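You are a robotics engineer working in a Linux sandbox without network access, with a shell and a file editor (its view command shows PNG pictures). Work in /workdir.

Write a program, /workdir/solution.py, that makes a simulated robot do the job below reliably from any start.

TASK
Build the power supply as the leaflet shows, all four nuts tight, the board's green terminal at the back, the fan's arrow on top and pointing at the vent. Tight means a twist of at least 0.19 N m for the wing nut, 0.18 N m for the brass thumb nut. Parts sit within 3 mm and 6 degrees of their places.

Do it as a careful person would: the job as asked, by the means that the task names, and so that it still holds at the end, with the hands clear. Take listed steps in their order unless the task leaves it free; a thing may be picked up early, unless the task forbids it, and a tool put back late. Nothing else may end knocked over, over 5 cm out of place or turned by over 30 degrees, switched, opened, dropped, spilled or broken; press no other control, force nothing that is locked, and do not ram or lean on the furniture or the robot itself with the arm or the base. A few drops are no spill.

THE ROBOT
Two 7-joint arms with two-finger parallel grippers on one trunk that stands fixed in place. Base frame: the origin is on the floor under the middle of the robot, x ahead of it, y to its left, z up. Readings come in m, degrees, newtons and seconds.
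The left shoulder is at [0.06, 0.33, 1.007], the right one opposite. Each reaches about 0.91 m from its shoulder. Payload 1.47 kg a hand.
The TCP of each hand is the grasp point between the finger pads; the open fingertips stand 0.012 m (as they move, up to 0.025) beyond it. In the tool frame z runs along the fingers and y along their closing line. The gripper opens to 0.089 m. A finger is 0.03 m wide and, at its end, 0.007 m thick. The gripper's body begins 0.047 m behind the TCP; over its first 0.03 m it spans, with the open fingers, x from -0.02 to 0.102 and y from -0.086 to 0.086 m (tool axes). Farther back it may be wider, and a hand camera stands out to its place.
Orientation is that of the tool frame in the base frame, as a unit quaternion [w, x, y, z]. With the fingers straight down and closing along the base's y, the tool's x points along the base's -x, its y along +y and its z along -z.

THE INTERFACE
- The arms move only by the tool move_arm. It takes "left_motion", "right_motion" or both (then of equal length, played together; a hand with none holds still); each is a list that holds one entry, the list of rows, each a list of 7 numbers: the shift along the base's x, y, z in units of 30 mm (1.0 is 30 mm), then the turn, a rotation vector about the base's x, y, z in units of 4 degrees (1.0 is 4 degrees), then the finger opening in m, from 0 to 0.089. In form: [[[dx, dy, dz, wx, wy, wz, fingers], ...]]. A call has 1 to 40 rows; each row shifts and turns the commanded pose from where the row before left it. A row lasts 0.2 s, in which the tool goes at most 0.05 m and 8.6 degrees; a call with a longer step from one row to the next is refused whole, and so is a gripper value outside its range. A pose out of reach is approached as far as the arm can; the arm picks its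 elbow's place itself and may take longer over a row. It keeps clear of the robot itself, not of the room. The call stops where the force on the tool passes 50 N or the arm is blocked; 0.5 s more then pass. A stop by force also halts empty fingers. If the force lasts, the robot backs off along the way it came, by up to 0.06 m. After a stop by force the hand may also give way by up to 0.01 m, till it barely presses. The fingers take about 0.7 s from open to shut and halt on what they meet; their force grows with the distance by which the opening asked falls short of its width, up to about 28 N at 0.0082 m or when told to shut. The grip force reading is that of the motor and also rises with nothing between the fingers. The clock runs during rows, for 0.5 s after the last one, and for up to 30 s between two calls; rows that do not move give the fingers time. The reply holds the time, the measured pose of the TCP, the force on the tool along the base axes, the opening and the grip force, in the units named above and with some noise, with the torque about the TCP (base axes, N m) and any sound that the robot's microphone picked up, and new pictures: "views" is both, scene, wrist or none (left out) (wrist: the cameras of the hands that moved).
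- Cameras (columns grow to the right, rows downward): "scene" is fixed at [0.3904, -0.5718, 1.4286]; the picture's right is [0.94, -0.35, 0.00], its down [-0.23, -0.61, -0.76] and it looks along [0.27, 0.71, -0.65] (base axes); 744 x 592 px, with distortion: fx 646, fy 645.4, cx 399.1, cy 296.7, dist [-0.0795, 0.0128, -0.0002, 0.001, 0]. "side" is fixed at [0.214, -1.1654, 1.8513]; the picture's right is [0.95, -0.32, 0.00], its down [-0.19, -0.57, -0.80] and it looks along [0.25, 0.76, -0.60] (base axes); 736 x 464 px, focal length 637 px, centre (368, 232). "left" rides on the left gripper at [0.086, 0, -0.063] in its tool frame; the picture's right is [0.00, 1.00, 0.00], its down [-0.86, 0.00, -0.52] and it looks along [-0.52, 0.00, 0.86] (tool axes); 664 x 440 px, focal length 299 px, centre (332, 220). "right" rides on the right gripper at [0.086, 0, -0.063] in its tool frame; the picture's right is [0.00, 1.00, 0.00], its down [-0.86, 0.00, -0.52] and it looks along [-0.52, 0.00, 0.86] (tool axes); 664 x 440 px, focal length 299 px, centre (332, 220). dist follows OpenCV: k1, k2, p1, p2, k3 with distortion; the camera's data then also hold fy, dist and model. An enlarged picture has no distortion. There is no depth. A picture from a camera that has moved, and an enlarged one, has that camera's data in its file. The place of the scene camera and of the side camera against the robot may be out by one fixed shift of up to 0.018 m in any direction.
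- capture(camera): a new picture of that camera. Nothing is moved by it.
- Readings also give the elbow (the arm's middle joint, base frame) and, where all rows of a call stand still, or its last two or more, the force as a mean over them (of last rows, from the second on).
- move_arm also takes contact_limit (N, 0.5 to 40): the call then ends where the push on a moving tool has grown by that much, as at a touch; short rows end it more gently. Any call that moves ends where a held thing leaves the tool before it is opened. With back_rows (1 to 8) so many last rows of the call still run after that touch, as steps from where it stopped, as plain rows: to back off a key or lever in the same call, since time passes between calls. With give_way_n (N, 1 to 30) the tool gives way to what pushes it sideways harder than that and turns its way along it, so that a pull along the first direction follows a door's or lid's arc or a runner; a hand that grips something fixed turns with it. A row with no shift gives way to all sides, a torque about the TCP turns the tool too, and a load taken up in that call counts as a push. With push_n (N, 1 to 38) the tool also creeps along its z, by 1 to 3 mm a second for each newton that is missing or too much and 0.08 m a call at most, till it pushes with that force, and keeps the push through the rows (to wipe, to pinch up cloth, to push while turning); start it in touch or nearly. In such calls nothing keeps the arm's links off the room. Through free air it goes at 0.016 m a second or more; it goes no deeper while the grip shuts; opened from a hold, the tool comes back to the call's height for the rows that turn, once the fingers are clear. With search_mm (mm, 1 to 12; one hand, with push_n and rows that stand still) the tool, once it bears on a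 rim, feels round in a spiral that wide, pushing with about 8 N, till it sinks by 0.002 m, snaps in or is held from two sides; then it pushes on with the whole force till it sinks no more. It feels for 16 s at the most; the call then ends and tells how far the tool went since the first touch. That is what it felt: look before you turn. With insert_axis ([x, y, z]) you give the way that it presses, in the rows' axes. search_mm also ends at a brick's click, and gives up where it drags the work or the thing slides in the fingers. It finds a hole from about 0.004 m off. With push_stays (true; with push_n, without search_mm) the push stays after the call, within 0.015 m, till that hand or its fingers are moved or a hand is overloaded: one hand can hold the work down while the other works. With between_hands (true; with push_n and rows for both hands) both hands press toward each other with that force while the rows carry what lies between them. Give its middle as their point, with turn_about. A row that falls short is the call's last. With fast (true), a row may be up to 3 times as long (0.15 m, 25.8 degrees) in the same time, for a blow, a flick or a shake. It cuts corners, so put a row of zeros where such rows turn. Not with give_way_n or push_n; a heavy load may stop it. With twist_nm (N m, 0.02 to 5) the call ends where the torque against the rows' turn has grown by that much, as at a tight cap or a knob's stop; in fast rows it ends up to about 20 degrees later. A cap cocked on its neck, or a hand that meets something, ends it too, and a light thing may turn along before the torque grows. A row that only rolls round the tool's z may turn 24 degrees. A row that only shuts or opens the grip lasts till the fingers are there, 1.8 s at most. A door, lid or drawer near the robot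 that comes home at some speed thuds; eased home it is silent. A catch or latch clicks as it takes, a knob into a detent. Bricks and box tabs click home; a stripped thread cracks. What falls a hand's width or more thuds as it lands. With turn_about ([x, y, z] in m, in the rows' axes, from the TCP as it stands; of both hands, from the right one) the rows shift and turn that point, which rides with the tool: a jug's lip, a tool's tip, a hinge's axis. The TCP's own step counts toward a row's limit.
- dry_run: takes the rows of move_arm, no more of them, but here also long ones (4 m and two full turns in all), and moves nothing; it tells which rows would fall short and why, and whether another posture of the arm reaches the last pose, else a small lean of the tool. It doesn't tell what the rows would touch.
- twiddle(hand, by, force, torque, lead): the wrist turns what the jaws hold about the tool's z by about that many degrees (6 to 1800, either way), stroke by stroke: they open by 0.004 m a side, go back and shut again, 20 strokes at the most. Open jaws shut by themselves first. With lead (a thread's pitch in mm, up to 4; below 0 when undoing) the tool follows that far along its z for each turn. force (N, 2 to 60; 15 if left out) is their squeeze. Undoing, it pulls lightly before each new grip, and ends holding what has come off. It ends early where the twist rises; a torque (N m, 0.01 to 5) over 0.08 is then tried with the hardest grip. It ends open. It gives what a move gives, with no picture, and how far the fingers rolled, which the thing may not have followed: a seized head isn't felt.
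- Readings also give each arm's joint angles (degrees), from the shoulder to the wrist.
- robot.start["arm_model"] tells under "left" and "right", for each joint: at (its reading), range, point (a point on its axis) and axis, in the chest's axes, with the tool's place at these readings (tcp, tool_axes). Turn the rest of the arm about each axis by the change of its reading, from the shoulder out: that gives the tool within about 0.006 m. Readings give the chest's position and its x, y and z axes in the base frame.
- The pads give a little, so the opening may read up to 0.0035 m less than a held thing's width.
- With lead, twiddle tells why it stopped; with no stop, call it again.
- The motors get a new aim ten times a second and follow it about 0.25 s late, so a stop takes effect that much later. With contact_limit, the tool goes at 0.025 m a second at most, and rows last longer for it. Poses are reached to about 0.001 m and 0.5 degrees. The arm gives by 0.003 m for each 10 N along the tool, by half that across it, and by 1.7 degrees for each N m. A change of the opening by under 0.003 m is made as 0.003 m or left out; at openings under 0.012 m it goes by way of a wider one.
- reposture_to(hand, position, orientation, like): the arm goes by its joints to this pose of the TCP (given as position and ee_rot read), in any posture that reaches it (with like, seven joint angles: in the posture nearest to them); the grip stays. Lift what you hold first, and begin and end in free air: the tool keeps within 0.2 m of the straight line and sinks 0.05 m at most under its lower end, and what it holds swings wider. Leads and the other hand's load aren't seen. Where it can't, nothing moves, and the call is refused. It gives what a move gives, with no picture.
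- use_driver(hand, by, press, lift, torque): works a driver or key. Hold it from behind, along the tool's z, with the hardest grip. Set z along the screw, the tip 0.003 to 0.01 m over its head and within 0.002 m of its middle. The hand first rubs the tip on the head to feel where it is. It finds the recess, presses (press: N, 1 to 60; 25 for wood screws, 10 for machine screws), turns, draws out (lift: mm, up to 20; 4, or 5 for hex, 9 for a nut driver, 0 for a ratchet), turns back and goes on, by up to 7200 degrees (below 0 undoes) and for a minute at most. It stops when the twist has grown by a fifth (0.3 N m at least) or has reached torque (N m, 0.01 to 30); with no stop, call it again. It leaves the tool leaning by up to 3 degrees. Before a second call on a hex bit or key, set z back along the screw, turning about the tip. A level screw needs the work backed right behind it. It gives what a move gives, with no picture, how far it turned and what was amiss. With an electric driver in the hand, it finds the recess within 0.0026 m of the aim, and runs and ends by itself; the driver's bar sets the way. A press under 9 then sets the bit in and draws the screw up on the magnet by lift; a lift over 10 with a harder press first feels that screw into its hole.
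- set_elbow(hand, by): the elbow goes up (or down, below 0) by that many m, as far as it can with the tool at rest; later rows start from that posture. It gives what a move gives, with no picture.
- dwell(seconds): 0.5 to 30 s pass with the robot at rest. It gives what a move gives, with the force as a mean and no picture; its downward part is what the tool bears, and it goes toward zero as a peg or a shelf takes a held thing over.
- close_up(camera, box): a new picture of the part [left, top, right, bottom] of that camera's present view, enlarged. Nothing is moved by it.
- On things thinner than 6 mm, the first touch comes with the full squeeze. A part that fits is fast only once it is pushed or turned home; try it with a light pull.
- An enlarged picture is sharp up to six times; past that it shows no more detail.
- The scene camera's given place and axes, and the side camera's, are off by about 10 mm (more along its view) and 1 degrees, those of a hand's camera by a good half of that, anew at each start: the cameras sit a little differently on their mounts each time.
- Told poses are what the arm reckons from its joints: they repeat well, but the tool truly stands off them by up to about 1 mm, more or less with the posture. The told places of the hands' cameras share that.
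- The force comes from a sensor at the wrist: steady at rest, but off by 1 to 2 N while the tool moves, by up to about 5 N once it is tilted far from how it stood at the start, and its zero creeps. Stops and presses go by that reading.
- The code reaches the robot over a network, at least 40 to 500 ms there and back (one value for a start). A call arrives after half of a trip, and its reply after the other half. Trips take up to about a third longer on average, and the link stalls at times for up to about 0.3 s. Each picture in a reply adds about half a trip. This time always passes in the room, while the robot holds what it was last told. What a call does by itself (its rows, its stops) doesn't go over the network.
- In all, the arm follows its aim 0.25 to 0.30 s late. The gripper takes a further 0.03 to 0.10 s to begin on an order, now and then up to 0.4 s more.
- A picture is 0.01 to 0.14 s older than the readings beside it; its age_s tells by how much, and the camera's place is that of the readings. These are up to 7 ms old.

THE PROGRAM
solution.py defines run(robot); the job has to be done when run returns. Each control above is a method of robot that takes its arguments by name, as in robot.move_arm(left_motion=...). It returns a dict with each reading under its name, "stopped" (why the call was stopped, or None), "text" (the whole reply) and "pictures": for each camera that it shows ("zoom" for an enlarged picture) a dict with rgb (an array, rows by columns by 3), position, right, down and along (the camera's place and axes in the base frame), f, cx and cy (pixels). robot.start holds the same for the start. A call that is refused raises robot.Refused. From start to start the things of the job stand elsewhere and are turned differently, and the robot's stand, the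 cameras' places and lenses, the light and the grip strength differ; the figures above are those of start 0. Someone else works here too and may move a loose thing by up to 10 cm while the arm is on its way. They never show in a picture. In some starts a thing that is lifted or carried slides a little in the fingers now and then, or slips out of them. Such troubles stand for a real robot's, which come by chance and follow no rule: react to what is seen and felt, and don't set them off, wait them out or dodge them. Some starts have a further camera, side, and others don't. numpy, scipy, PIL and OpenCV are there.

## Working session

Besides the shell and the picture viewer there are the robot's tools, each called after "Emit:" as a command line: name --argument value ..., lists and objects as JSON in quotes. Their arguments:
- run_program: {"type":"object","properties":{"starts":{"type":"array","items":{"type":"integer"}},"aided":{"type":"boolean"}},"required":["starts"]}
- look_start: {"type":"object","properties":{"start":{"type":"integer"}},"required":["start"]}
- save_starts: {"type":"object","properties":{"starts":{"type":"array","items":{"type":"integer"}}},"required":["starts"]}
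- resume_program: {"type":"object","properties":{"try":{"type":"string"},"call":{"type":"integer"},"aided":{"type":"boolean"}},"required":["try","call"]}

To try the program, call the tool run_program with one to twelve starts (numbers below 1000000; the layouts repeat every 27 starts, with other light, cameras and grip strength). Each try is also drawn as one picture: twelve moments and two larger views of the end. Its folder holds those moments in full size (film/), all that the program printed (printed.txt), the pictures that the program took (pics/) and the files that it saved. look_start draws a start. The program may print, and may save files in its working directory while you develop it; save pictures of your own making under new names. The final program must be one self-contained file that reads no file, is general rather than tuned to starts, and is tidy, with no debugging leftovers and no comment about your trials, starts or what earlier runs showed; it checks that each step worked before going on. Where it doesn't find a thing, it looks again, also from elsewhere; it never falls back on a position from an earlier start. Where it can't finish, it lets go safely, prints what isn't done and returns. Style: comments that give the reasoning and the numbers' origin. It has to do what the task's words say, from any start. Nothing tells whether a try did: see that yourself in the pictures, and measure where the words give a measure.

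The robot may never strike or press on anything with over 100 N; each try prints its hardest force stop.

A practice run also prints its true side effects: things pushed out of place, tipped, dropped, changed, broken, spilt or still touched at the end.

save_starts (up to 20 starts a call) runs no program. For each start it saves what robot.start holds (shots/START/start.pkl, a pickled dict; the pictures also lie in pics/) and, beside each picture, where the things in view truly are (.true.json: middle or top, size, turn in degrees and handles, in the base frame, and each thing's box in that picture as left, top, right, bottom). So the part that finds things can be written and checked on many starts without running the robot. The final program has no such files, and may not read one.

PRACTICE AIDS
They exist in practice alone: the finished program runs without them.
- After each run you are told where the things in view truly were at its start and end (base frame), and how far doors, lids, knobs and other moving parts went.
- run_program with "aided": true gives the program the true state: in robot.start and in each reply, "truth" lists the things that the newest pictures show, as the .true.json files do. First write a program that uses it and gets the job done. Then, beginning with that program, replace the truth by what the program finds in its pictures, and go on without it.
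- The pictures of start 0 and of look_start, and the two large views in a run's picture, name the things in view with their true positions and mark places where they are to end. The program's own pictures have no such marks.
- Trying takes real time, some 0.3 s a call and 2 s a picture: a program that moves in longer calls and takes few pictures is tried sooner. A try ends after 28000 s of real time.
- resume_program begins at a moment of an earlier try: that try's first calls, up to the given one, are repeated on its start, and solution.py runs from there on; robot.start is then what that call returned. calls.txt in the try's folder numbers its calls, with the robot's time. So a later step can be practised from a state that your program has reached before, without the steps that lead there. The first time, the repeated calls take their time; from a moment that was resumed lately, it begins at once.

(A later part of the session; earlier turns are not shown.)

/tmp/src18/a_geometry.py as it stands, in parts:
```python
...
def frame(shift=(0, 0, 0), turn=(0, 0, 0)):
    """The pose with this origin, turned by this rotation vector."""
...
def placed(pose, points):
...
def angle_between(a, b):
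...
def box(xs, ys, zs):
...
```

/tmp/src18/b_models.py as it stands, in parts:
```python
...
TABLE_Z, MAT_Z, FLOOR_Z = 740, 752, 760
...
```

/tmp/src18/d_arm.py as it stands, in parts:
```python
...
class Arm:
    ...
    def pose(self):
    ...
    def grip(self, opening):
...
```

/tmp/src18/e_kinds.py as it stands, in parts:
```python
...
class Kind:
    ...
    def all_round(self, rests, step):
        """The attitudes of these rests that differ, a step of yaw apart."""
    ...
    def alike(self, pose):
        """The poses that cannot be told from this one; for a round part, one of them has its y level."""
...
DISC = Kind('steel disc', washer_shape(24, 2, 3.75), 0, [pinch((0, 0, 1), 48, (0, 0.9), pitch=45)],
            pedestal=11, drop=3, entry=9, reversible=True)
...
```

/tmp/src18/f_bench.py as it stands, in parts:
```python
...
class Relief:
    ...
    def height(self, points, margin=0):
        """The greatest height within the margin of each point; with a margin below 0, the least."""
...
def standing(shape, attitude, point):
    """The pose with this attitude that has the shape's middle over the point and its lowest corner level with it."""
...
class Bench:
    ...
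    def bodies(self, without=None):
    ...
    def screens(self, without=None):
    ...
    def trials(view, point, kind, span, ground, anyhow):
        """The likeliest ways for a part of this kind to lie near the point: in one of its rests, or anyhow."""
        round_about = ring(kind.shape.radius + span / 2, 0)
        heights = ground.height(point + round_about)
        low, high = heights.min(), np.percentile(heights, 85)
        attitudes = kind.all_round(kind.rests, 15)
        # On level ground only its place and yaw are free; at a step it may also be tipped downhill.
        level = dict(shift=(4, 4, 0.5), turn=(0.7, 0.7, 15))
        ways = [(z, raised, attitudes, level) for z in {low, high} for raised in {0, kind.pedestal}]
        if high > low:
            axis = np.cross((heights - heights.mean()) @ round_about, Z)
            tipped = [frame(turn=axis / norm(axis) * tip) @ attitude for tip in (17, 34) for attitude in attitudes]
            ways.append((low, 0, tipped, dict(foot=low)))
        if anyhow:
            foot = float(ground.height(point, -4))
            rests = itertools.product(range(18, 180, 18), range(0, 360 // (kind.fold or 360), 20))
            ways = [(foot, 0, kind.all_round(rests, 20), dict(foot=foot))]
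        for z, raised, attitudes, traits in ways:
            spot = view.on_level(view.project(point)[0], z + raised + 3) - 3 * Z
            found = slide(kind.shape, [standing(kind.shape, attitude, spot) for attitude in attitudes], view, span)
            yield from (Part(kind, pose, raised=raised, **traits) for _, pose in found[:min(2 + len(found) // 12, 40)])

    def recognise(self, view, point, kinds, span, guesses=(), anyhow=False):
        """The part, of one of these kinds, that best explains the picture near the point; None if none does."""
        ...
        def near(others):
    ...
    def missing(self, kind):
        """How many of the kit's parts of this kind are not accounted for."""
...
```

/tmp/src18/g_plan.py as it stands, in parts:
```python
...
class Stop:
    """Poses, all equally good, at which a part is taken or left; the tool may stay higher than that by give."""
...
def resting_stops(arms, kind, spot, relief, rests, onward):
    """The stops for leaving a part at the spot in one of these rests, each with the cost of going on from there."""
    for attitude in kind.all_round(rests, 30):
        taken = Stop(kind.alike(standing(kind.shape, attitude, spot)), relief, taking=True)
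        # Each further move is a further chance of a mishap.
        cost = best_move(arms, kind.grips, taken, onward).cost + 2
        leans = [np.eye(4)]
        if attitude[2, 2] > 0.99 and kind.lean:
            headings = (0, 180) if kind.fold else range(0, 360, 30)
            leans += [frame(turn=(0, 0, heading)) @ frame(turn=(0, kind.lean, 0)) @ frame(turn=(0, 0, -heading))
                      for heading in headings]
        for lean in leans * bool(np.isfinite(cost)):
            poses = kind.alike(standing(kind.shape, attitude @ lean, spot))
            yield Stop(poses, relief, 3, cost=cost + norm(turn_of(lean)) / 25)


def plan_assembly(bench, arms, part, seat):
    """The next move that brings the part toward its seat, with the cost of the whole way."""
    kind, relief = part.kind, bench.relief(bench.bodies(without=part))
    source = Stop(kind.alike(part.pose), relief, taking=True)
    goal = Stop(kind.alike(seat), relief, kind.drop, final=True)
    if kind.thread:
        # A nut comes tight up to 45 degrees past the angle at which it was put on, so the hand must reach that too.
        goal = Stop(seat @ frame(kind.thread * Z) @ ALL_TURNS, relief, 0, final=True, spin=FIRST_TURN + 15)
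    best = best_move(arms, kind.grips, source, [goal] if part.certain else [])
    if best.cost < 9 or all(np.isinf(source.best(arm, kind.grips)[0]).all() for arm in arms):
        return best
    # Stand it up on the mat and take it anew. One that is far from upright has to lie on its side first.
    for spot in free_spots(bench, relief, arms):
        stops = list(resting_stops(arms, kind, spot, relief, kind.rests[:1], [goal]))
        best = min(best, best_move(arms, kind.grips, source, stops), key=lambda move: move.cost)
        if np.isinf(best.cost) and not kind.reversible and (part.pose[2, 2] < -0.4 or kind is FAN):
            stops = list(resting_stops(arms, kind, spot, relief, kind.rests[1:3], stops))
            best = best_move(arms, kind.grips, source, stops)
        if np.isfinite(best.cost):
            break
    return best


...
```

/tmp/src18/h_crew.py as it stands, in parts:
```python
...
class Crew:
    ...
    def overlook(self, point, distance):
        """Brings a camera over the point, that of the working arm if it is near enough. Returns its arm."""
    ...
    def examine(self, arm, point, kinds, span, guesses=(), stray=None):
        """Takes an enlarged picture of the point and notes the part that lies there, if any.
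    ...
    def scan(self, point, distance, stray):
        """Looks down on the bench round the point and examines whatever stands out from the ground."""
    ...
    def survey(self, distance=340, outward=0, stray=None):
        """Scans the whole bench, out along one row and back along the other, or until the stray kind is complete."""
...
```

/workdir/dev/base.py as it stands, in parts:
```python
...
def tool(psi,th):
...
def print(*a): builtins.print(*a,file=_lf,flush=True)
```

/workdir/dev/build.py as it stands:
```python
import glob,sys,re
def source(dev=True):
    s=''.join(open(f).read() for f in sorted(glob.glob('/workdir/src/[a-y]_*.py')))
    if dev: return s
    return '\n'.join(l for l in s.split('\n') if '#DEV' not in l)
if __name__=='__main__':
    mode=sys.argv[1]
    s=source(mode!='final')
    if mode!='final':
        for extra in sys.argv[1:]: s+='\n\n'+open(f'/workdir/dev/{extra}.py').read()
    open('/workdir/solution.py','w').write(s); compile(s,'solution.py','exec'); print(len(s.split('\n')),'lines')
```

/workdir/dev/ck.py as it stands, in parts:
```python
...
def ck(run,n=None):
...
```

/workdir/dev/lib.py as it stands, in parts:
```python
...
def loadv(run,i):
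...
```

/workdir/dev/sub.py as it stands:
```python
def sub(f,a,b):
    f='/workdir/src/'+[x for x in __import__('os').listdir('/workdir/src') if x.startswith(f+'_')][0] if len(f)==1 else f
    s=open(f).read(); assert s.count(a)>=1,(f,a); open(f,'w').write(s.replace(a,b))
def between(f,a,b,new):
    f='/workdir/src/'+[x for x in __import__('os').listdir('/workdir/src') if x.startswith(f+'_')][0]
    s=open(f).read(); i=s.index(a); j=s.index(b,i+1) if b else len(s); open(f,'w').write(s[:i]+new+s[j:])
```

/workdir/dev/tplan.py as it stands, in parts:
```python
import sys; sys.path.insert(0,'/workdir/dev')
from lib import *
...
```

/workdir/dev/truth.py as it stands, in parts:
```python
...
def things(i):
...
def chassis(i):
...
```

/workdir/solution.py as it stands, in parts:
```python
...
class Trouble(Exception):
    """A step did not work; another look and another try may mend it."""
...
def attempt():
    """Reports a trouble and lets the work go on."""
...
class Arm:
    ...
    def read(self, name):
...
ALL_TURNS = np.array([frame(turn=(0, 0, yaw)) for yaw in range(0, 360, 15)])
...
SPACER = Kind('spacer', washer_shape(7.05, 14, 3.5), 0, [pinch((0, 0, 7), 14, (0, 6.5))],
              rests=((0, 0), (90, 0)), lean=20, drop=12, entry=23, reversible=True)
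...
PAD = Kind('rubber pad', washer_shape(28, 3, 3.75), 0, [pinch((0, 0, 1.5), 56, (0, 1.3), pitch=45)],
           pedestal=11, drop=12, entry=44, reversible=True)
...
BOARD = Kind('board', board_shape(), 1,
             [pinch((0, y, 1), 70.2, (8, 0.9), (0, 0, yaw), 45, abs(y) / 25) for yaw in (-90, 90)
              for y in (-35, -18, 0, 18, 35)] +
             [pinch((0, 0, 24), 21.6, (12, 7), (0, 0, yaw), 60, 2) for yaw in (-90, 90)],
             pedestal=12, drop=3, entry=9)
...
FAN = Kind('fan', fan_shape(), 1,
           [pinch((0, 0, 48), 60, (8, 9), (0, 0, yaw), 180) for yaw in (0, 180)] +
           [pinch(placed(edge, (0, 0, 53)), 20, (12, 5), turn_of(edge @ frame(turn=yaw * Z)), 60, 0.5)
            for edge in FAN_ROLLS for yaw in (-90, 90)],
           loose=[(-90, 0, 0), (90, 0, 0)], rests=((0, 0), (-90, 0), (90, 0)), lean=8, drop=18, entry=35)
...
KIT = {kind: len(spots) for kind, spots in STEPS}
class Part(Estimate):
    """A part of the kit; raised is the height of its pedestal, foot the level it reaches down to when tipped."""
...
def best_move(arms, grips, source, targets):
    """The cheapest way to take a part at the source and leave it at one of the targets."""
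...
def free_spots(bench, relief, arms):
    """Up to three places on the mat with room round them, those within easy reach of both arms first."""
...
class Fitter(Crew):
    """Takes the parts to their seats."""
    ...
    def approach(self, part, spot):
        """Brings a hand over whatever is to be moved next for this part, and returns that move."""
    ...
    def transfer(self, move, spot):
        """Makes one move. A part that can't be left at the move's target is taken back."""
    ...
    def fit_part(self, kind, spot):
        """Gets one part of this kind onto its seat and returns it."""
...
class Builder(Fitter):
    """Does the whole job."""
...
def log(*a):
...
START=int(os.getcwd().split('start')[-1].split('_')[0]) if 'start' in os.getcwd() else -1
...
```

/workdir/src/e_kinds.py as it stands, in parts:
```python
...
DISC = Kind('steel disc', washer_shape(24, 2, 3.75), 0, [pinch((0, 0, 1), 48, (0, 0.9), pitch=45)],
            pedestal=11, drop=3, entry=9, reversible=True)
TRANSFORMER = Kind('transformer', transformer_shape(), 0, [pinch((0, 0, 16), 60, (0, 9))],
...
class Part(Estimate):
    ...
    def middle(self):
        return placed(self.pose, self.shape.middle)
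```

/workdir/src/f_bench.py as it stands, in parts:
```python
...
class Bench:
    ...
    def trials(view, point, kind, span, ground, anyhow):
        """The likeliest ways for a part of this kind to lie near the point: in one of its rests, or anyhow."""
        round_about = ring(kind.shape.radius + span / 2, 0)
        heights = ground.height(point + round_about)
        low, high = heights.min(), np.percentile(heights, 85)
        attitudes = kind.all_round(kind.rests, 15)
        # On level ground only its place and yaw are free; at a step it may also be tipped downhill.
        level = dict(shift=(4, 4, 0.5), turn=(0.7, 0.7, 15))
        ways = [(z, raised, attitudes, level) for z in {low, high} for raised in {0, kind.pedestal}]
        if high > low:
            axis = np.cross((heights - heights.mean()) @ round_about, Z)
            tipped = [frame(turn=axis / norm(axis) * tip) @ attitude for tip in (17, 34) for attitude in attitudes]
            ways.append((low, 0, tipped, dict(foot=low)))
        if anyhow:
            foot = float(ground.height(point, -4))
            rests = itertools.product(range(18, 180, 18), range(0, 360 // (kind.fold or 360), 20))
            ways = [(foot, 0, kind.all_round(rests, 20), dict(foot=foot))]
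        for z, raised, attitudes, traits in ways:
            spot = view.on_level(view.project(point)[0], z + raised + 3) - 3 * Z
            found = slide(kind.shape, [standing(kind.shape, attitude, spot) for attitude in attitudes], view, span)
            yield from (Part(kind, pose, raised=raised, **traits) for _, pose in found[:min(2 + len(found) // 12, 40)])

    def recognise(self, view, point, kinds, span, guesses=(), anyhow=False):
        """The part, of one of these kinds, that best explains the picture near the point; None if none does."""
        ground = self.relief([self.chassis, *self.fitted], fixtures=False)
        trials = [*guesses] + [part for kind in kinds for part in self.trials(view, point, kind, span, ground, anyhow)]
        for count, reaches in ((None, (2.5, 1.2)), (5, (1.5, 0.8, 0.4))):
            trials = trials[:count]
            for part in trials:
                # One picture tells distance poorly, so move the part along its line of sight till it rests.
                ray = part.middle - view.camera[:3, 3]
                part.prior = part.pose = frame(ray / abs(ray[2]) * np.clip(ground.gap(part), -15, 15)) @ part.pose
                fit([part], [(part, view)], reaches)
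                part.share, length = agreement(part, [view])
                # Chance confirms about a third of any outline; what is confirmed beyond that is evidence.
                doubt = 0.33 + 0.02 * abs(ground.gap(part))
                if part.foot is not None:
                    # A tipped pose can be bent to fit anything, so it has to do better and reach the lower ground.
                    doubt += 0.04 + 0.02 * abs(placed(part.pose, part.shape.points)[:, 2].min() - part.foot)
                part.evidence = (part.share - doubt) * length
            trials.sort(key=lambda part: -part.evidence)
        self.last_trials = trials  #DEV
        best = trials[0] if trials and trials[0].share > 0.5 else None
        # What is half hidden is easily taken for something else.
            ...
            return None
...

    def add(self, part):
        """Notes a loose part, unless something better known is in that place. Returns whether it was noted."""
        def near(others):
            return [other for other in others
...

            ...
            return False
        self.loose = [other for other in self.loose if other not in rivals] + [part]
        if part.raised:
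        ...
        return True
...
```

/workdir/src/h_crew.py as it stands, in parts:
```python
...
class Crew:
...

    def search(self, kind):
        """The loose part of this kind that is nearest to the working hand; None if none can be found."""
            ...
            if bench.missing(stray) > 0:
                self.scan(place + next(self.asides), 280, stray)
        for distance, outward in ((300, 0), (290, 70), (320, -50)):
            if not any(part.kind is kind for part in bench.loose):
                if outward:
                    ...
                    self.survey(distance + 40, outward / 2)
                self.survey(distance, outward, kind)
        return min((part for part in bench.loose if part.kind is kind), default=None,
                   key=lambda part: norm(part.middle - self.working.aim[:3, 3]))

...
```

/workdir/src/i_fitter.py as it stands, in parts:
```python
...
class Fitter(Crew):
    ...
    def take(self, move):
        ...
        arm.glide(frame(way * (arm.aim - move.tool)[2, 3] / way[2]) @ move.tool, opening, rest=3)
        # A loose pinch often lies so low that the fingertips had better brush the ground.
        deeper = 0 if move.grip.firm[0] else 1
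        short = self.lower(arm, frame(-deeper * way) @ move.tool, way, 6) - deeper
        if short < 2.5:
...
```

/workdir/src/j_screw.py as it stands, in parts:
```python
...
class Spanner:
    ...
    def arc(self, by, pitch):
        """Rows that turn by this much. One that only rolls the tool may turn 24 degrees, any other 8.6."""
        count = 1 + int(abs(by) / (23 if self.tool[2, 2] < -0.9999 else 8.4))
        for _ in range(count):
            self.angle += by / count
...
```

```bash
cd /workdir; cat > /tmp/e.py <<'EOF'
import sys; sys.path.insert(0,'/workdir/dev')
from sub import *
sub('j','''        count = 1 + int(abs(by) / (23 if self.tool[2, 2] < -0.9999 else 8.4))
''','''        rolling = self.tool[2, 2] < -0.9999 and norm(self.tool[:2, 3] - self.axis[:2]) < 1
        count = 1 + int(abs(by) / (23 if rolling else 8.4))
''')
between('g','''        leans = [np.eye(4)]''','''def plan_assembly''','''        # Each way of letting go: toward where the part leans, by how much, from how high, and at what risk.
        ways = [(0, 0, 3, 0)]
        if attitude[2, 2] > 0.99 and kind.lean:
            for heading in (0, 180) if kind.fold else range(0, 360, 30):
                ways += [(heading, kind.lean, 3, kind.lean / 25), (heading, 1.4 * kind.lean, 7, 8)]
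        for heading, lean, give, risk in ways * bool(np.isfinite(cost)):
            leaning = attitude @ frame(turn=heading * Z) @ frame(turn=(0, lean, 0)) @ frame(turn=-heading * Z)
            yield Stop(kind.alike(standing(kind.shape, leaning, spot)), relief, give, cost=cost + risk)


''')
sub('i','''        # A loose pinch often lies so low that the fingertips had better brush the ground.
        deeper = 0 if move.grip.firm[0] else 1
''','''        # The fingertips have to brush the ground for a loose pinch, and to press on it for a part that lies flat.
        flat = not part.raised and np.ptp(placed(part.pose, part.shape.points)[:, 2]) < 6
        deeper = 2.5 if flat else 0 if move.grip.firm[0] else 1
''')
sub('e','pedestal=11, drop=3, entry=9, reversible=True)','pedestal=11, drop=5, entry=9, reversible=True)')
sub('f','''                if part.foot is not None:
''','''                # A disc's pressed rim looks just like the edge of one that lies lower, without a pedestal.
                doubt -= 0.1 * (part.kind is DISC and part.raised > 0)
                if part.foot is not None:
''')
EOF
python /tmp/e.py; sed -n '/^def resting_stops/,/^def plan_clearing/p' src/g_plan.py | head -24; cat dev/tplan.py | head -50; python dev/twing.py 5 | cut -c1-200 & python dev/twing.py 20 | cut -c1-200; wait
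```

```text
def resting_stops(arms, kind, spot, relief, rests, onward):
    """The stops for leaving a part at the spot in one of these rests, each with the cost of going on from there."""
    for attitude in kind.all_round(rests, 30):
        taken = Stop(kind.alike(standing(kind.shape, attitude, spot)), relief, taking=True)
        # Each further move is a further chance of a mishap.
        cost = best_move(arms, kind.grips, taken, onward).cost + 2
        # Each way of letting go: toward where the part leans, by how much, from how high, and at what risk.
        ways = [(0, 0, 3, 0)]
        if attitude[2, 2] > 0.99 and kind.lean:
            for heading in (0, 180) if kind.fold else range(0, 360, 30):
                ways += [(heading, kind.lean, 3, kind.lean / 25), (heading, 1.4 * kind.lean, 7, 8)]
        for heading, lean, give, risk in ways * bool(np.isfinite(cost)):
            leaning = attitude @ frame(turn=heading * Z) @ frame(turn=(0, lean, 0)) @ frame(turn=-heading * Z)
            yield Stop(kind.alike(standing(kind.shape, leaning, spot)), relief, give, cost=cost + risk)


def plan_assembly(bench, arms, part, seat):
    """The next move that brings the part toward its seat, with the cost of the whole way."""
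    kind, relief = part.kind, bench.relief(bench.bodies(without=part))
    source = Stop(kind.alike(part.pose), relief, taking=True)
    goal = Stop(kind.alike(seat), relief, kind.drop, final=True)
    if kind.thread:
        # A nut comes tight up to 45 degrees past the angle at which it was put on, so the hand must reach that too.
        goal = Stop(seat @ frame(kind.thread * Z) @ ALL_TURNS, relief, 0, final=True, spin=FIRST_TURN + 15)
import sys; sys.path.insert(0,'/workdir/dev')
from lib import *
import truth
from tfind import NAMES
HARD=pickle.load(open('/workdir/dev/hard.pkl','rb'))
def world(i,seed=0):
    rng=np.random.default_rng(i+100*seed)
    class R: start=pickle.load(open(f'/workdir/shots/{i}/start.pkl','rb'))
    arms=[Arm(R,'right'),Arm(R,'left')]; c,yaw,_,_=truth.chassis(i); C=frame((*(c*1000),760),(0,0,np.degrees(yaw)))
    B=Bench(Estimate(C,0,0,CHASSIS)); g=B.relief([])
    for t in truth.things(i):
        k=NAMES[t['name']]; p=np.array(t['centre'])*1000; tl=t['tilt']%180; y=t['yaw']+180*rng.integers(2)
        if k is WING_NUT: A=frame(turn=(0,0,y+90))@frame(turn=(0,tl,0))@frame(turn=(0,0,16.3*rng.choice([-1,1])))
        elif 0<tl<30:
            r=ring(40,0); h=g.height(p+r); ax=np.cross((h-h.mean())@r,Z); A=frame(turn=ax/norm(ax)*tl)@frame(turn=(0,0,t['yaw']))
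        else: A=frame(turn=(0,0,t['yaw'] if k is FAN and not tl else y))@frame(turn=(0,tl,0))
        P=Part(k,frame(p)@A@frame(-k.shape.middle),raised=k.pedestal); P.pose=frame((0,0,-g.gap(P)))@P.pose
        if k is BOARD: P.pose=C@frame((214.7,14.2,3.5))
        for j,n,H in HARD:
            if j==i and n==k.name and norm(placed(C@H,k.shape.middle)-p)<10: P.pose=C@H
        B.add(P)
    return arms,B
def tilt(T): return round(90-angle_between(-Z,T[:3,0]))
def settle(k,P):
    best=None
    for tl,roll in k.rests+(((180,0),) if k.reversible else ()):
        for T in k.turns:
            up=(frame(turn=(0,tl,0))@frame(turn=(0,0,roll))@T)[2,:3]; u=P[:3,:3]@up; a=angle_between(u,Z)
            if best is None or a<best[0]: best=(a,np.cross(u,Z))
    return standing(k.shape,frame(turn=best[1]/(norm(best[1])+1e-9)*best[0])@frame(turn=turn_of(P)),np.r_[placed(P,k.shape.middle)[:2],MAT_Z])
if __name__=='__main__':
  for i in map(int,sys.argv[1:]):
    arms,B=world(i); out=f'{i}:'; t0=time.process_time()
    for k,seats in STEPS:
        for s in seats:
            seat=B.chassis.pose@frame(s); part=min((p for p in B.loose if p.kind is k),key=lambda p:norm(p.middle-seat[:3,3])); o=''
            for n in range(5):
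                m=plan(B,arms,part,seat)
                if m is None: o+='FAIL'; break
                c,ps=m.target.best(m.arm,m.grip)
                o+=('' if m.part is part else m.part.kind.name[:2].upper())+('*' if m.target.give==5 else '')+f"{m.arm.side[0]}{m.cost:.0f}({-tilt(m.tool)},{-tilt(ps[0]@m.grip.tool[0])})"
                if m.target.final: break
                m.part.pose=settle(m.part.kind,ps[0]); m.part.cleared=True
            if m is None or n>(k is WING_NUT) or m.cost>6: out+=f' {k.name[:3]} {o}'
            B.loose.remove(part); part.pose=seat; B.fitted.append(part)
    print(out,f'[{time.process_time()-t0:.0f}s]',flush=True)
5 (118, 0) *l16(0,0,w35) l22(-13,70,w36) l3(15,15,w14) last l L30 t0 c-1.4 [28s]
5 (118, 0) l22(-13,70,w36) l3(15,15,w14) last l L30 t0 c-1.1 [2s]
5 (43, 90) l8(13,-30,w14) l3(15,15,w14) last l L30 t0 c-1.4 [2s]
5 (180, 0) *l16(5,5,w14) *r42(5,-20,w36) *l42(0,25,w36) *l42(0,25,w36) *l42(0,25,w36) *l42(0,25,w36)  [151s]
5 (90, 16.3) r14(0,65,w35) l3(15,15,w14) last l L30 t0 c-1.4 [2s]
20 (118, 0) r22(-13,70,w36) r3(15,15,w14) last r L30 t0 c-1.5 [2s]
20 (118, 0) l23(-13,70,w36) r3(15,15,w14) last r L30 t0 c-1.6 [2s]
20 (43, 90) r4(2,45,w14) last r L30 t0 c-1.4 [0s]
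20 (180, 0) *r15(5,5,w14) *l42(0,25,w36) *r42(5,-20,w36) *r42(5,-20,w36) *r42(5,-20,w36) *r42(5,-20,w36)  [178s]
20 (90, 16.3) r13(0,65,w35) r3(15,15,w14) last r L30 t0 c-1.5 [2s]
```

```bash
cd /workdir; cat > /tmp/e.py <<'EOF'
import sys; sys.path.insert(0,'/workdir/dev')
from sub import *
sub('f','''            foot = float(ground.height(point, -4))
            rests = itertools.product(range(18, 180, 18), range(0, 360 // (kind.fold or 360), 20))
            ways = [(foot, 0, kind.all_round(rests, 20), dict(foot=foot))]
''','''            # It may have landed on top of anything level nearby, or lean against it.
            across = np.arange(-1, 1, 7 / (kind.shape.radius + span)) * (kind.shape.radius + span)
            tops, counts = np.unique(ground.height(point + box(across, across, (0,))).round(), return_counts=True)
            ways = [(z, 0, attitudes, level) for z in tops[counts > 8]]
            foot = float(ground.height(point, -4))
            rests = itertools.product(range(18, 180, 18), range(0, 360 // (kind.fold or 360), 20))
            ways.append((foot, 0, kind.all_round(rests, 20), dict(foot=foot)))
''')
sub('f','''            trials = trials[:count]
''','''            trials = [part for part in trials
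                      if not any(other.kind is part.kind and part.meets(other) for other in self.fitted)][:count]
''')
between('f','''        def near(others):''','''        self.loose = [other for other in self.loose if other not in rivals]''','''        rivals = [other for other in self.loose if part.meets(other)]
        if any(other.kind is not part.kind and other.evidence > part.evidence for other in rivals):
            return False
''')
sub('e','''        return placed(self.pose, self.shape.middle)
''','''        return placed(self.pose, self.shape.middle)

    def meets(self, other):
        """Whether the two lie too close to be different things."""
        return norm(other.middle - self.middle) < 0.6 * max(other.shape.radius, self.shape.radius)
''')
sub('h','''    def search(self, kind):''','''    def comb(self, kind, place, reach):
        """Examines the chassis piece by piece round the place, since a scan is blind to what lies on fitted parts."""
        points = placed(self.bench.chassis.pose, box(range(-110, 111, 55), (-35, 35), (15,)))
        for point in sorted(points, key=lambda point: norm(point - place)):
            if self.bench.missing(kind) > 0 and norm(point - place) < reach:
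                self.examine(self.overlook(point, 260), point, [kind], 33, stray=kind)

    def search(self, kind):''')
sub('h','''                self.scan(place + next(self.asides), 280, stray)
''','''                self.scan(place + next(self.asides), 280, stray)
                self.comb(stray, place, 100)
''')
sub('h','''                self.survey(distance, outward, kind)
''','''                self.survey(distance, outward, kind)
                self.comb(kind, bench.point(0, 0), np.inf)
''')
EOF
python /tmp/e.py; cat dev/debug.py | head -80; cat dev/stage1.py; grep -n 'def ' dev/lib.py; grep -n 'BOLTS =\|STUDS =\|^TRAY\|^CHASSIS' -A1 src/b_models.py
```

```text
import os,time,traceback,pickle,io,sys
np.set_printoptions(precision=2,suppress=True,linewidth=200)
_D=SimpleNamespace(log=None,n=0,calls=0,t=0,trace=None,t0=time.time(),truth=[],ck=0,last=None)
_NAMES={'spacer':'nylon spacer','thumb nut':'brass thumb nut','wing nut':'wing nut','rubber pad':'rubber pad','steel disc':'steel clamp disc','transformer':'ring transformer','board':'rectifier board','fan':'fan'}
def _fmt(x):
    if isinstance(x,(float,np.floating)): return f'{x:.2f}'
    if isinstance(x,(list,tuple)): return '('+' '.join(map(_fmt,x))+')'
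    return str(x)
def log(*a):
    if _D.log is None: _D.log=open('log.txt','w')
    print(f'[{_D.t:.0f}s c{_D.calls} p{_D.n}]',*map(_fmt,a),file=_D.log,flush=True)
def pv(T): return np.r_[T[:3,3],turn_of(T)]
def tilt_of(T): return round(angle_between(-Z,T[:3,0])-90)
def vs_truth(kind,middle):
    c=[(np.array(t['centre'])*1000-middle,t) for t in _D.truth if _NAMES[kind.name] in t['name'] and 'centre' in t]
    if not c: return ''
    d,t=min(c,key=lambda x:norm(x[0])); return f"TRUE{d.round(1)} t{t.get('tilt')} y{t.get('yaw')}"
class Counted:
    def __init__(s,robot): s.robot=robot; s.start=robot.start; s.Refused=robot.Refused
    def __getattr__(s,name):
        def call(**a):
            _D.calls+=1
            r=getattr(s.robot,name)(**a)
            if r.get('truth') is not None and name in('capture','close_up'):
                t=r['truth']; _D.truth=t['things'] if isinstance(t,dict) else t
            return r
        return call
def trace(arm,control,arguments):
    if _D.trace is None: _D.trace=open('trace.txt','w')
    _D.t=arm.reading['time_s']; rows=arguments.get(arm.side+'_motion',[[]])[0]
    print(f'c{_D.calls} {_D.t:.1f}',arm.side[0],control[:4],len(rows),arm.pose[:3,3].round(1),'err',(arm.pose-arm.aim)[:3,3].round(1) if control=='move_arm' else '',f'w{arm.width:.1f} g{arm.read("gripper_force")}','F',arm.read('ft_force'),'T',arm.read('torque').round(3),arm.read('joint angles').round().astype(int),(arm.reading['stopped'] or '')[:90],file=_D.trace,flush=True)
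    for l in arm.reading['text'].split('\n'):
        if 'sound' in l or 'heard' in l: log('SOUND',l[:150])
def snap(view,bodies,label):
    os.makedirs('dbg',exist_ok=True); im=view.rgb[...,::-1].copy()
    for b in bodies:
        if m:=view.match(b,0.6):
            for p,n,c in zip(m.pixels,m.normals,m.clarity*np.exp(-(m.offsets/m.reach)**2)):
                t=n[::-1]*(1,-1)*1.5
                cv2.line(im,tuple(int(x) for x in (p+t)*16),tuple(int(x) for x in (p-t)*16),(0,0,255) if c<.3 else (255,0,255) if c<.6 else (255,255,0),1,cv2.LINE_AA,4)
    cv2.putText(im,f'{_D.n} {label}',(6,28),0,0.9,(0,0,255),2); cv2.imwrite(f'dbg/{_D.n:03d}.jpg',im)
    pickle.dump(dict(jpg=cv2.imencode('.png',view.rgb)[1],f=view.f,c=view.centre+.5,tool=view.tool,slack=view.slack.pose,mount=view.mount.pose,width=getattr(view,'width',89),truth=_D.truth,bodies=[(getattr(getattr(b,'kind',None),'name',None),b.pose) for b in bodies]),open(f'dbg/{_D.n:03d}.pkl','wb'))
    _D.n+=1
def _named():
    g=globals(); d={k:v for k,v in g.items() if isinstance(v,(Kind,Shape)) or isinstance(v,type) and v.__module__==Kind.__module__}
    d.update({k+'.shape':v.shape for k,v in list(d.items()) if isinstance(v,Kind)}); return d
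def checkpoint(f,tag):
    ids={id(v):k for k,v in _named().items()}
    class P(pickle.Pickler):
        def persistent_id(s,o): return 'ROBOT' if isinstance(o,Counted) else ids.get(id(o))
    os.makedirs('ck',exist_ok=True)
    for p in f.bench.loose+f.bench.fitted:
        if p.kind is not FAN: p.views=[]
        for v in p.views: v.levels={}
    f.bench.last_trials=[]
    P(open(f'ck/{_D.calls}.pkl','wb')).dump(f); log('CHECKPOINT',_D.calls,tag)
def restore(path,robot):
    d=_named(); d['ROBOT']=robot
    class U(pickle.Unpickler):
        def persistent_load(s,k): return d[k]
    f=U(open(path,'rb')).load(); _D.calls=int(os.path.basename(path)[:-4]); return f
START=int(os.getcwd().split('start')[-1].split('_')[0]) if 'start' in os.getcwd() else -1
OVER=()
def overtighten(s):
    if START in OVER:
        out=[]; z=s.arm.twist
        for _ in range(18): s.turn(-2); out.append(round(100*s.arm.twist))
        log('UNDO',z,*out)
        return s.tighten()
def usage():
    import resource; log('cpu',time.process_time(),'real',time.time()-_D.t0,'MB',resource.getrusage(0).ru_maxrss//1024)
_run=run
_ALL=list(STEPS)
def run(robot):
    global STEPS
    STEPS=[_ALL[i] if isinstance(i,int) else (_ALL[i[0]][0],_ALL[i[0]][1][i[1]:i[1]+1]) for i in PARTS.get(START,range(8))]
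    log('BEGIN',time.strftime('%H:%M:%S'))
    try: _run(Counted(robot))
    except Exception: log('CRASH',traceback.format_exc())
    usage()
7:def log(*a): pass
10:def overlay(view,bodies,up=1,label='',crop=None,found=False):
26:def told(p):
28:def load_old(run,mode='cam'):
39:def pv(T): return np.r_[T[:3,3],turn_of(T)]
41:def shape_fit(builder,par,names,bodies_views,free=(),reach=0.8,sig=1.0):
75:def defaults(f): return {k:v.default for k,v in inspect.signature(f).parameters.items()}
76:def load_cal(mode='cam'):
84:def load_views(run):
94:def load_run(run):
100:def loadv(run,i):
11:BOLTS = [(-100, 0, 44), (-22, 0, 44)]
12:THREADED_STUDS = [(84, 46, 23.2), (32, -46, 23.2)]
13:PLAIN_STUDS = [(32, 46, 20.8), (84, -46, 20.8)]
14-
--
72:CHASSIS = chassis_shape()
73-MAT = box((-400, 400), (-200, 110), (MAT_Z - FLOOR_Z,))
74:TRAY = box((-145, 145), (-80, 80), (0,))
75-# The leaflet is an A3 sheet that leans back by 30 degrees; its origin is the middle of its foot.
```

```bash
cd /workdir; sed -n 100,110p dev/lib.py; cat > /tmp/t.py <<'EOF'
import sys; sys.path.insert(0,'/workdir/dev')
from ck import *
f=ck('018_start162',574); B=f.bench
for i in (88,89,90,87):
    v=loadv('018_start162',i); v=v[0] if isinstance(v,tuple) else v
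    v.screens=v.screens[:1]+B.screens()
    for p in ((-110,-35,15),(-110,35,15),(-55,35,15)):
        t=time.process_time(); pt=placed(B.chassis.pose,p)
        for any_ in (False,True):
            r=B.recognise(v,pt,[DISC],33,anyhow=any_); b=B.last_trials[0]
            print(i,p,any_,bool(r),round(b.share,2),round(b.evidence),placed(inv(B.chassis.pose),b.middle).round(1),b.raised,round(angle_between(Z,b.pose[:3,2])),round(time.process_time()-t,1))
EOF
python /tmp/t.py
```

```text
def loadv(run,i):
    e=pickle.load(open(f'/workdir/runs/{run}/dbg/{i:03d}.pkl','rb'))
    v=View(dict(rgb=cv2.imdecode(e['jpg'],1),f=e['f'],cx=e['c'][0],cy=e['c'][1]),e['tool'],Estimate(e['slack'],.5,.1),Estimate(e['mount'],6,.6),[(fingers(round(e['width'])),e['tool'])]); return v,e
88 (-110, -35, 15) False True 0.99 104 [-124.8   -9.    35.5] 0 0 0.2
88 (-110, -35, 15) True True 0.99 104 [-124.8   -9.    35.5] 0 0 0.8
88 (-110, 35, 15) False True 0.99 107 [-124.8   -9.    35.6] 0 0 0.1
88 (-110, 35, 15) True True 1.0 107 [-124.7   -9.    35.7] 0 0 0.6
88 (-55, 35, 15) False False 0.67 30 [-33.1  -2.2  35.8] 0 0 0.1
88 (-55, 35, 15) True False 0.56 21 [-33.2  -2.7  35.8] 0 0 0.6
89 (-110, -35, 15) False True 0.97 122 [-125.6   -8.8   35.6] 0 0 0.2
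89 (-110, -35, 15) True True 0.97 122 [-125.7   -8.9   35.8] 0 0 0.7
89 (-110, 35, 15) False True 0.97 122 [-125.6   -8.9   35.6] 0 0 0.1
89 (-110, 35, 15) True True 0.97 122 [-125.6   -8.9   35.6] 0 0 0.7
89 (-55, 35, 15) False False 0.5 32 [-46.4 -12.2  46.9] 11 1 0.1
89 (-55, 35, 15) True False 0.42 -12 [-31.4   0.9  22.1] 0 0 0.7
90 (-110, -35, 15) False True 0.9 49 [-125.5   -7.7   33.4] 11 1 0.2
90 (-110, -35, 15) True True 0.97 102 [-124.2   -8.8   35.5] 0 0 0.7
90 (-110, 35, 15) False True 0.97 101 [-124.2   -8.8   35.5] 0 0 0.2
90 (-110, 35, 15) True True 0.91 103 [-124.4   -8.6   35.8] 0 2 0.7
90 (-55, 35, 15) False False 0.69 9 [-27.2  -4.   31.1] 0 0 0.1
90 (-55, 35, 15) True False 0.7 19 [-27.   -6.6  36.1] 0 0 0.7
87 (-110, -35, 15) False True 0.88 79 [-125.    -8.8   35.6] 0 0 0.2
87 (-110, -35, 15) True True 0.91 82 [-125.    -8.9   35.4] 0 0 0.8
87 (-110, 35, 15) False False 0.31 15 [-95.7  11.2  46.6] 11 1 0.2
87 (-110, 35, 15) True True 0.89 92 [-125.1   -9.    35.6] 0 4 0.7
87 (-55, 35, 15) False False 0.84 30 [-33.2  10.   46.9] 11 0 0.1
87 (-55, 35, 15) True False 0.63 17 [-30.8   4.4  35.9] 0 0 0.5
```

```bash
cd /workdir; cat > /tmp/e.py <<'EOF'
import sys; sys.path.insert(0,'/workdir/dev')
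from sub import *
sub('f','''for z in {low, high} for raised in {0, kind.pedestal}]''','''for z in {low, high} for raised in {0, kind.pedestal * (z < 756)}]''')
EOF
python /tmp/e.py; sed -i 's/kind.pedestal \* (z < 756)}\]/kind.pedestal * (z < MAT_Z + 1)}]/' src/f_bench.py; grep -n 'kind.pedestal \*' src/f_bench.py | awk '{print length($0)}'
cat > dev/b19.py <<'EOF'
PARTS={190:((3,0),(4,0),(5,0)),193:((3,1),(4,1),(5,1)),194:(6,),209:(6,)}
OVER=()
COMB=(198,203)
_rng=np.random.default_rng(START if START>0 else 0)
_plan=plan; _fit=Fitter.fit_part
def _lay(rest):
    def p(bench,arms,part,seat):
        kind,relief=part.kind,bench.relief(bench.bodies(without=part))
        spots=list(free_spots(bench,relief,arms)); _rng.shuffle(spots)
        for spot in spots:
            stops=[Stop(np.array([standing(kind.shape,a,spot) for a in ALL_TURNS[_rng.integers(2)::2]@kind.all_round([rest],360)[0]]),relief,5)]
            m=best_move(arms,kind.grips,Stop(kind.alike(part.pose),relief,taking=True),stops); m.part=part
            if np.isfinite(m.cost): return m
    return p
def _fit_part(self,kind,spot):
    global plan
    if START in (190,193) and kind in (PAD,DISC):
        keep=self.search(kind); plan=_lay((0,0))
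        for i in range(4 if kind is PAD else 8):
            log('TEST lay',i)
            with attempt(): self.transfer(self.approach(self.search(kind),spot),spot)
        plan=_plan
    if START in (194,209):
        for i in range(12):
            with attempt():
                part=self.search(kind); plan=_lay((int(_rng.choice([70,80,100])),0)) if part.pose[2,2]>0.95 else _plan
                log('TEST',i,'tilt',angle_between(Z,part.pose[:3,2]))
                m=self.approach(part,spot)
                if m.target.final: plan=_lay((80,0)); m=self.approach(self.search(kind),spot)
                self.transfer(m,spot)
        if spot[0]>-50: raise Trouble('test over')
        self.bench.loose=[p for p in self.bench.loose if p is not self.search(kind)]
        return Part(SPACER,np.eye(4))
    part=_fit(self,kind,spot)
    return part
Fitter.fit_part=_fit_part
_step=Builder.do_step
def _do_step(self,kind,spot):
    if START in (194,209): return self.fit_part(kind,spot)
    r=_step(self,kind,spot)
    if START in COMB and kind not in (BOARD,FAN) and sum(p.kind is kind for p in self.bench.fitted)==KIT[kind]-1:
        KIT[kind]+=20; before=list(self.bench.loose)
        with attempt(): self.comb(kind,self.bench.point(0,0),np.inf)
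        KIT[kind]-=20; log('COMB',kind.name,[(p.share,placed(inv(self.bench.chassis.pose),p.middle)) for p in self.bench.loose if p not in before]); self.bench.loose=before
    return r
Builder.do_step=_do_step
EOF
python dev/build.py debug stage1 b19; python -c "
import ast;ast.parse(open('solution.py').read())"
```

```text
122
2093 lines
```

```bash
cd /workdir; cat > /tmp/e.py <<'EOF'
import sys; sys.path.insert(0,'/workdir/dev')
from sub import *
sub('f','''        ways = [(z, raised, attitudes, level) for z in {low, high} for raised in {0, kind.pedestal * (z < MAT_Z + 1)}]''','''        ways = [(z, raised, attitudes, level) for z in {low, high}
                for raised in {0, kind.pedestal if z < MAT_Z + 1 else 0}]''')
EOF
python /tmp/e.py; python dev/build.py debug stage1 b19
```

```text
2094 lines
```

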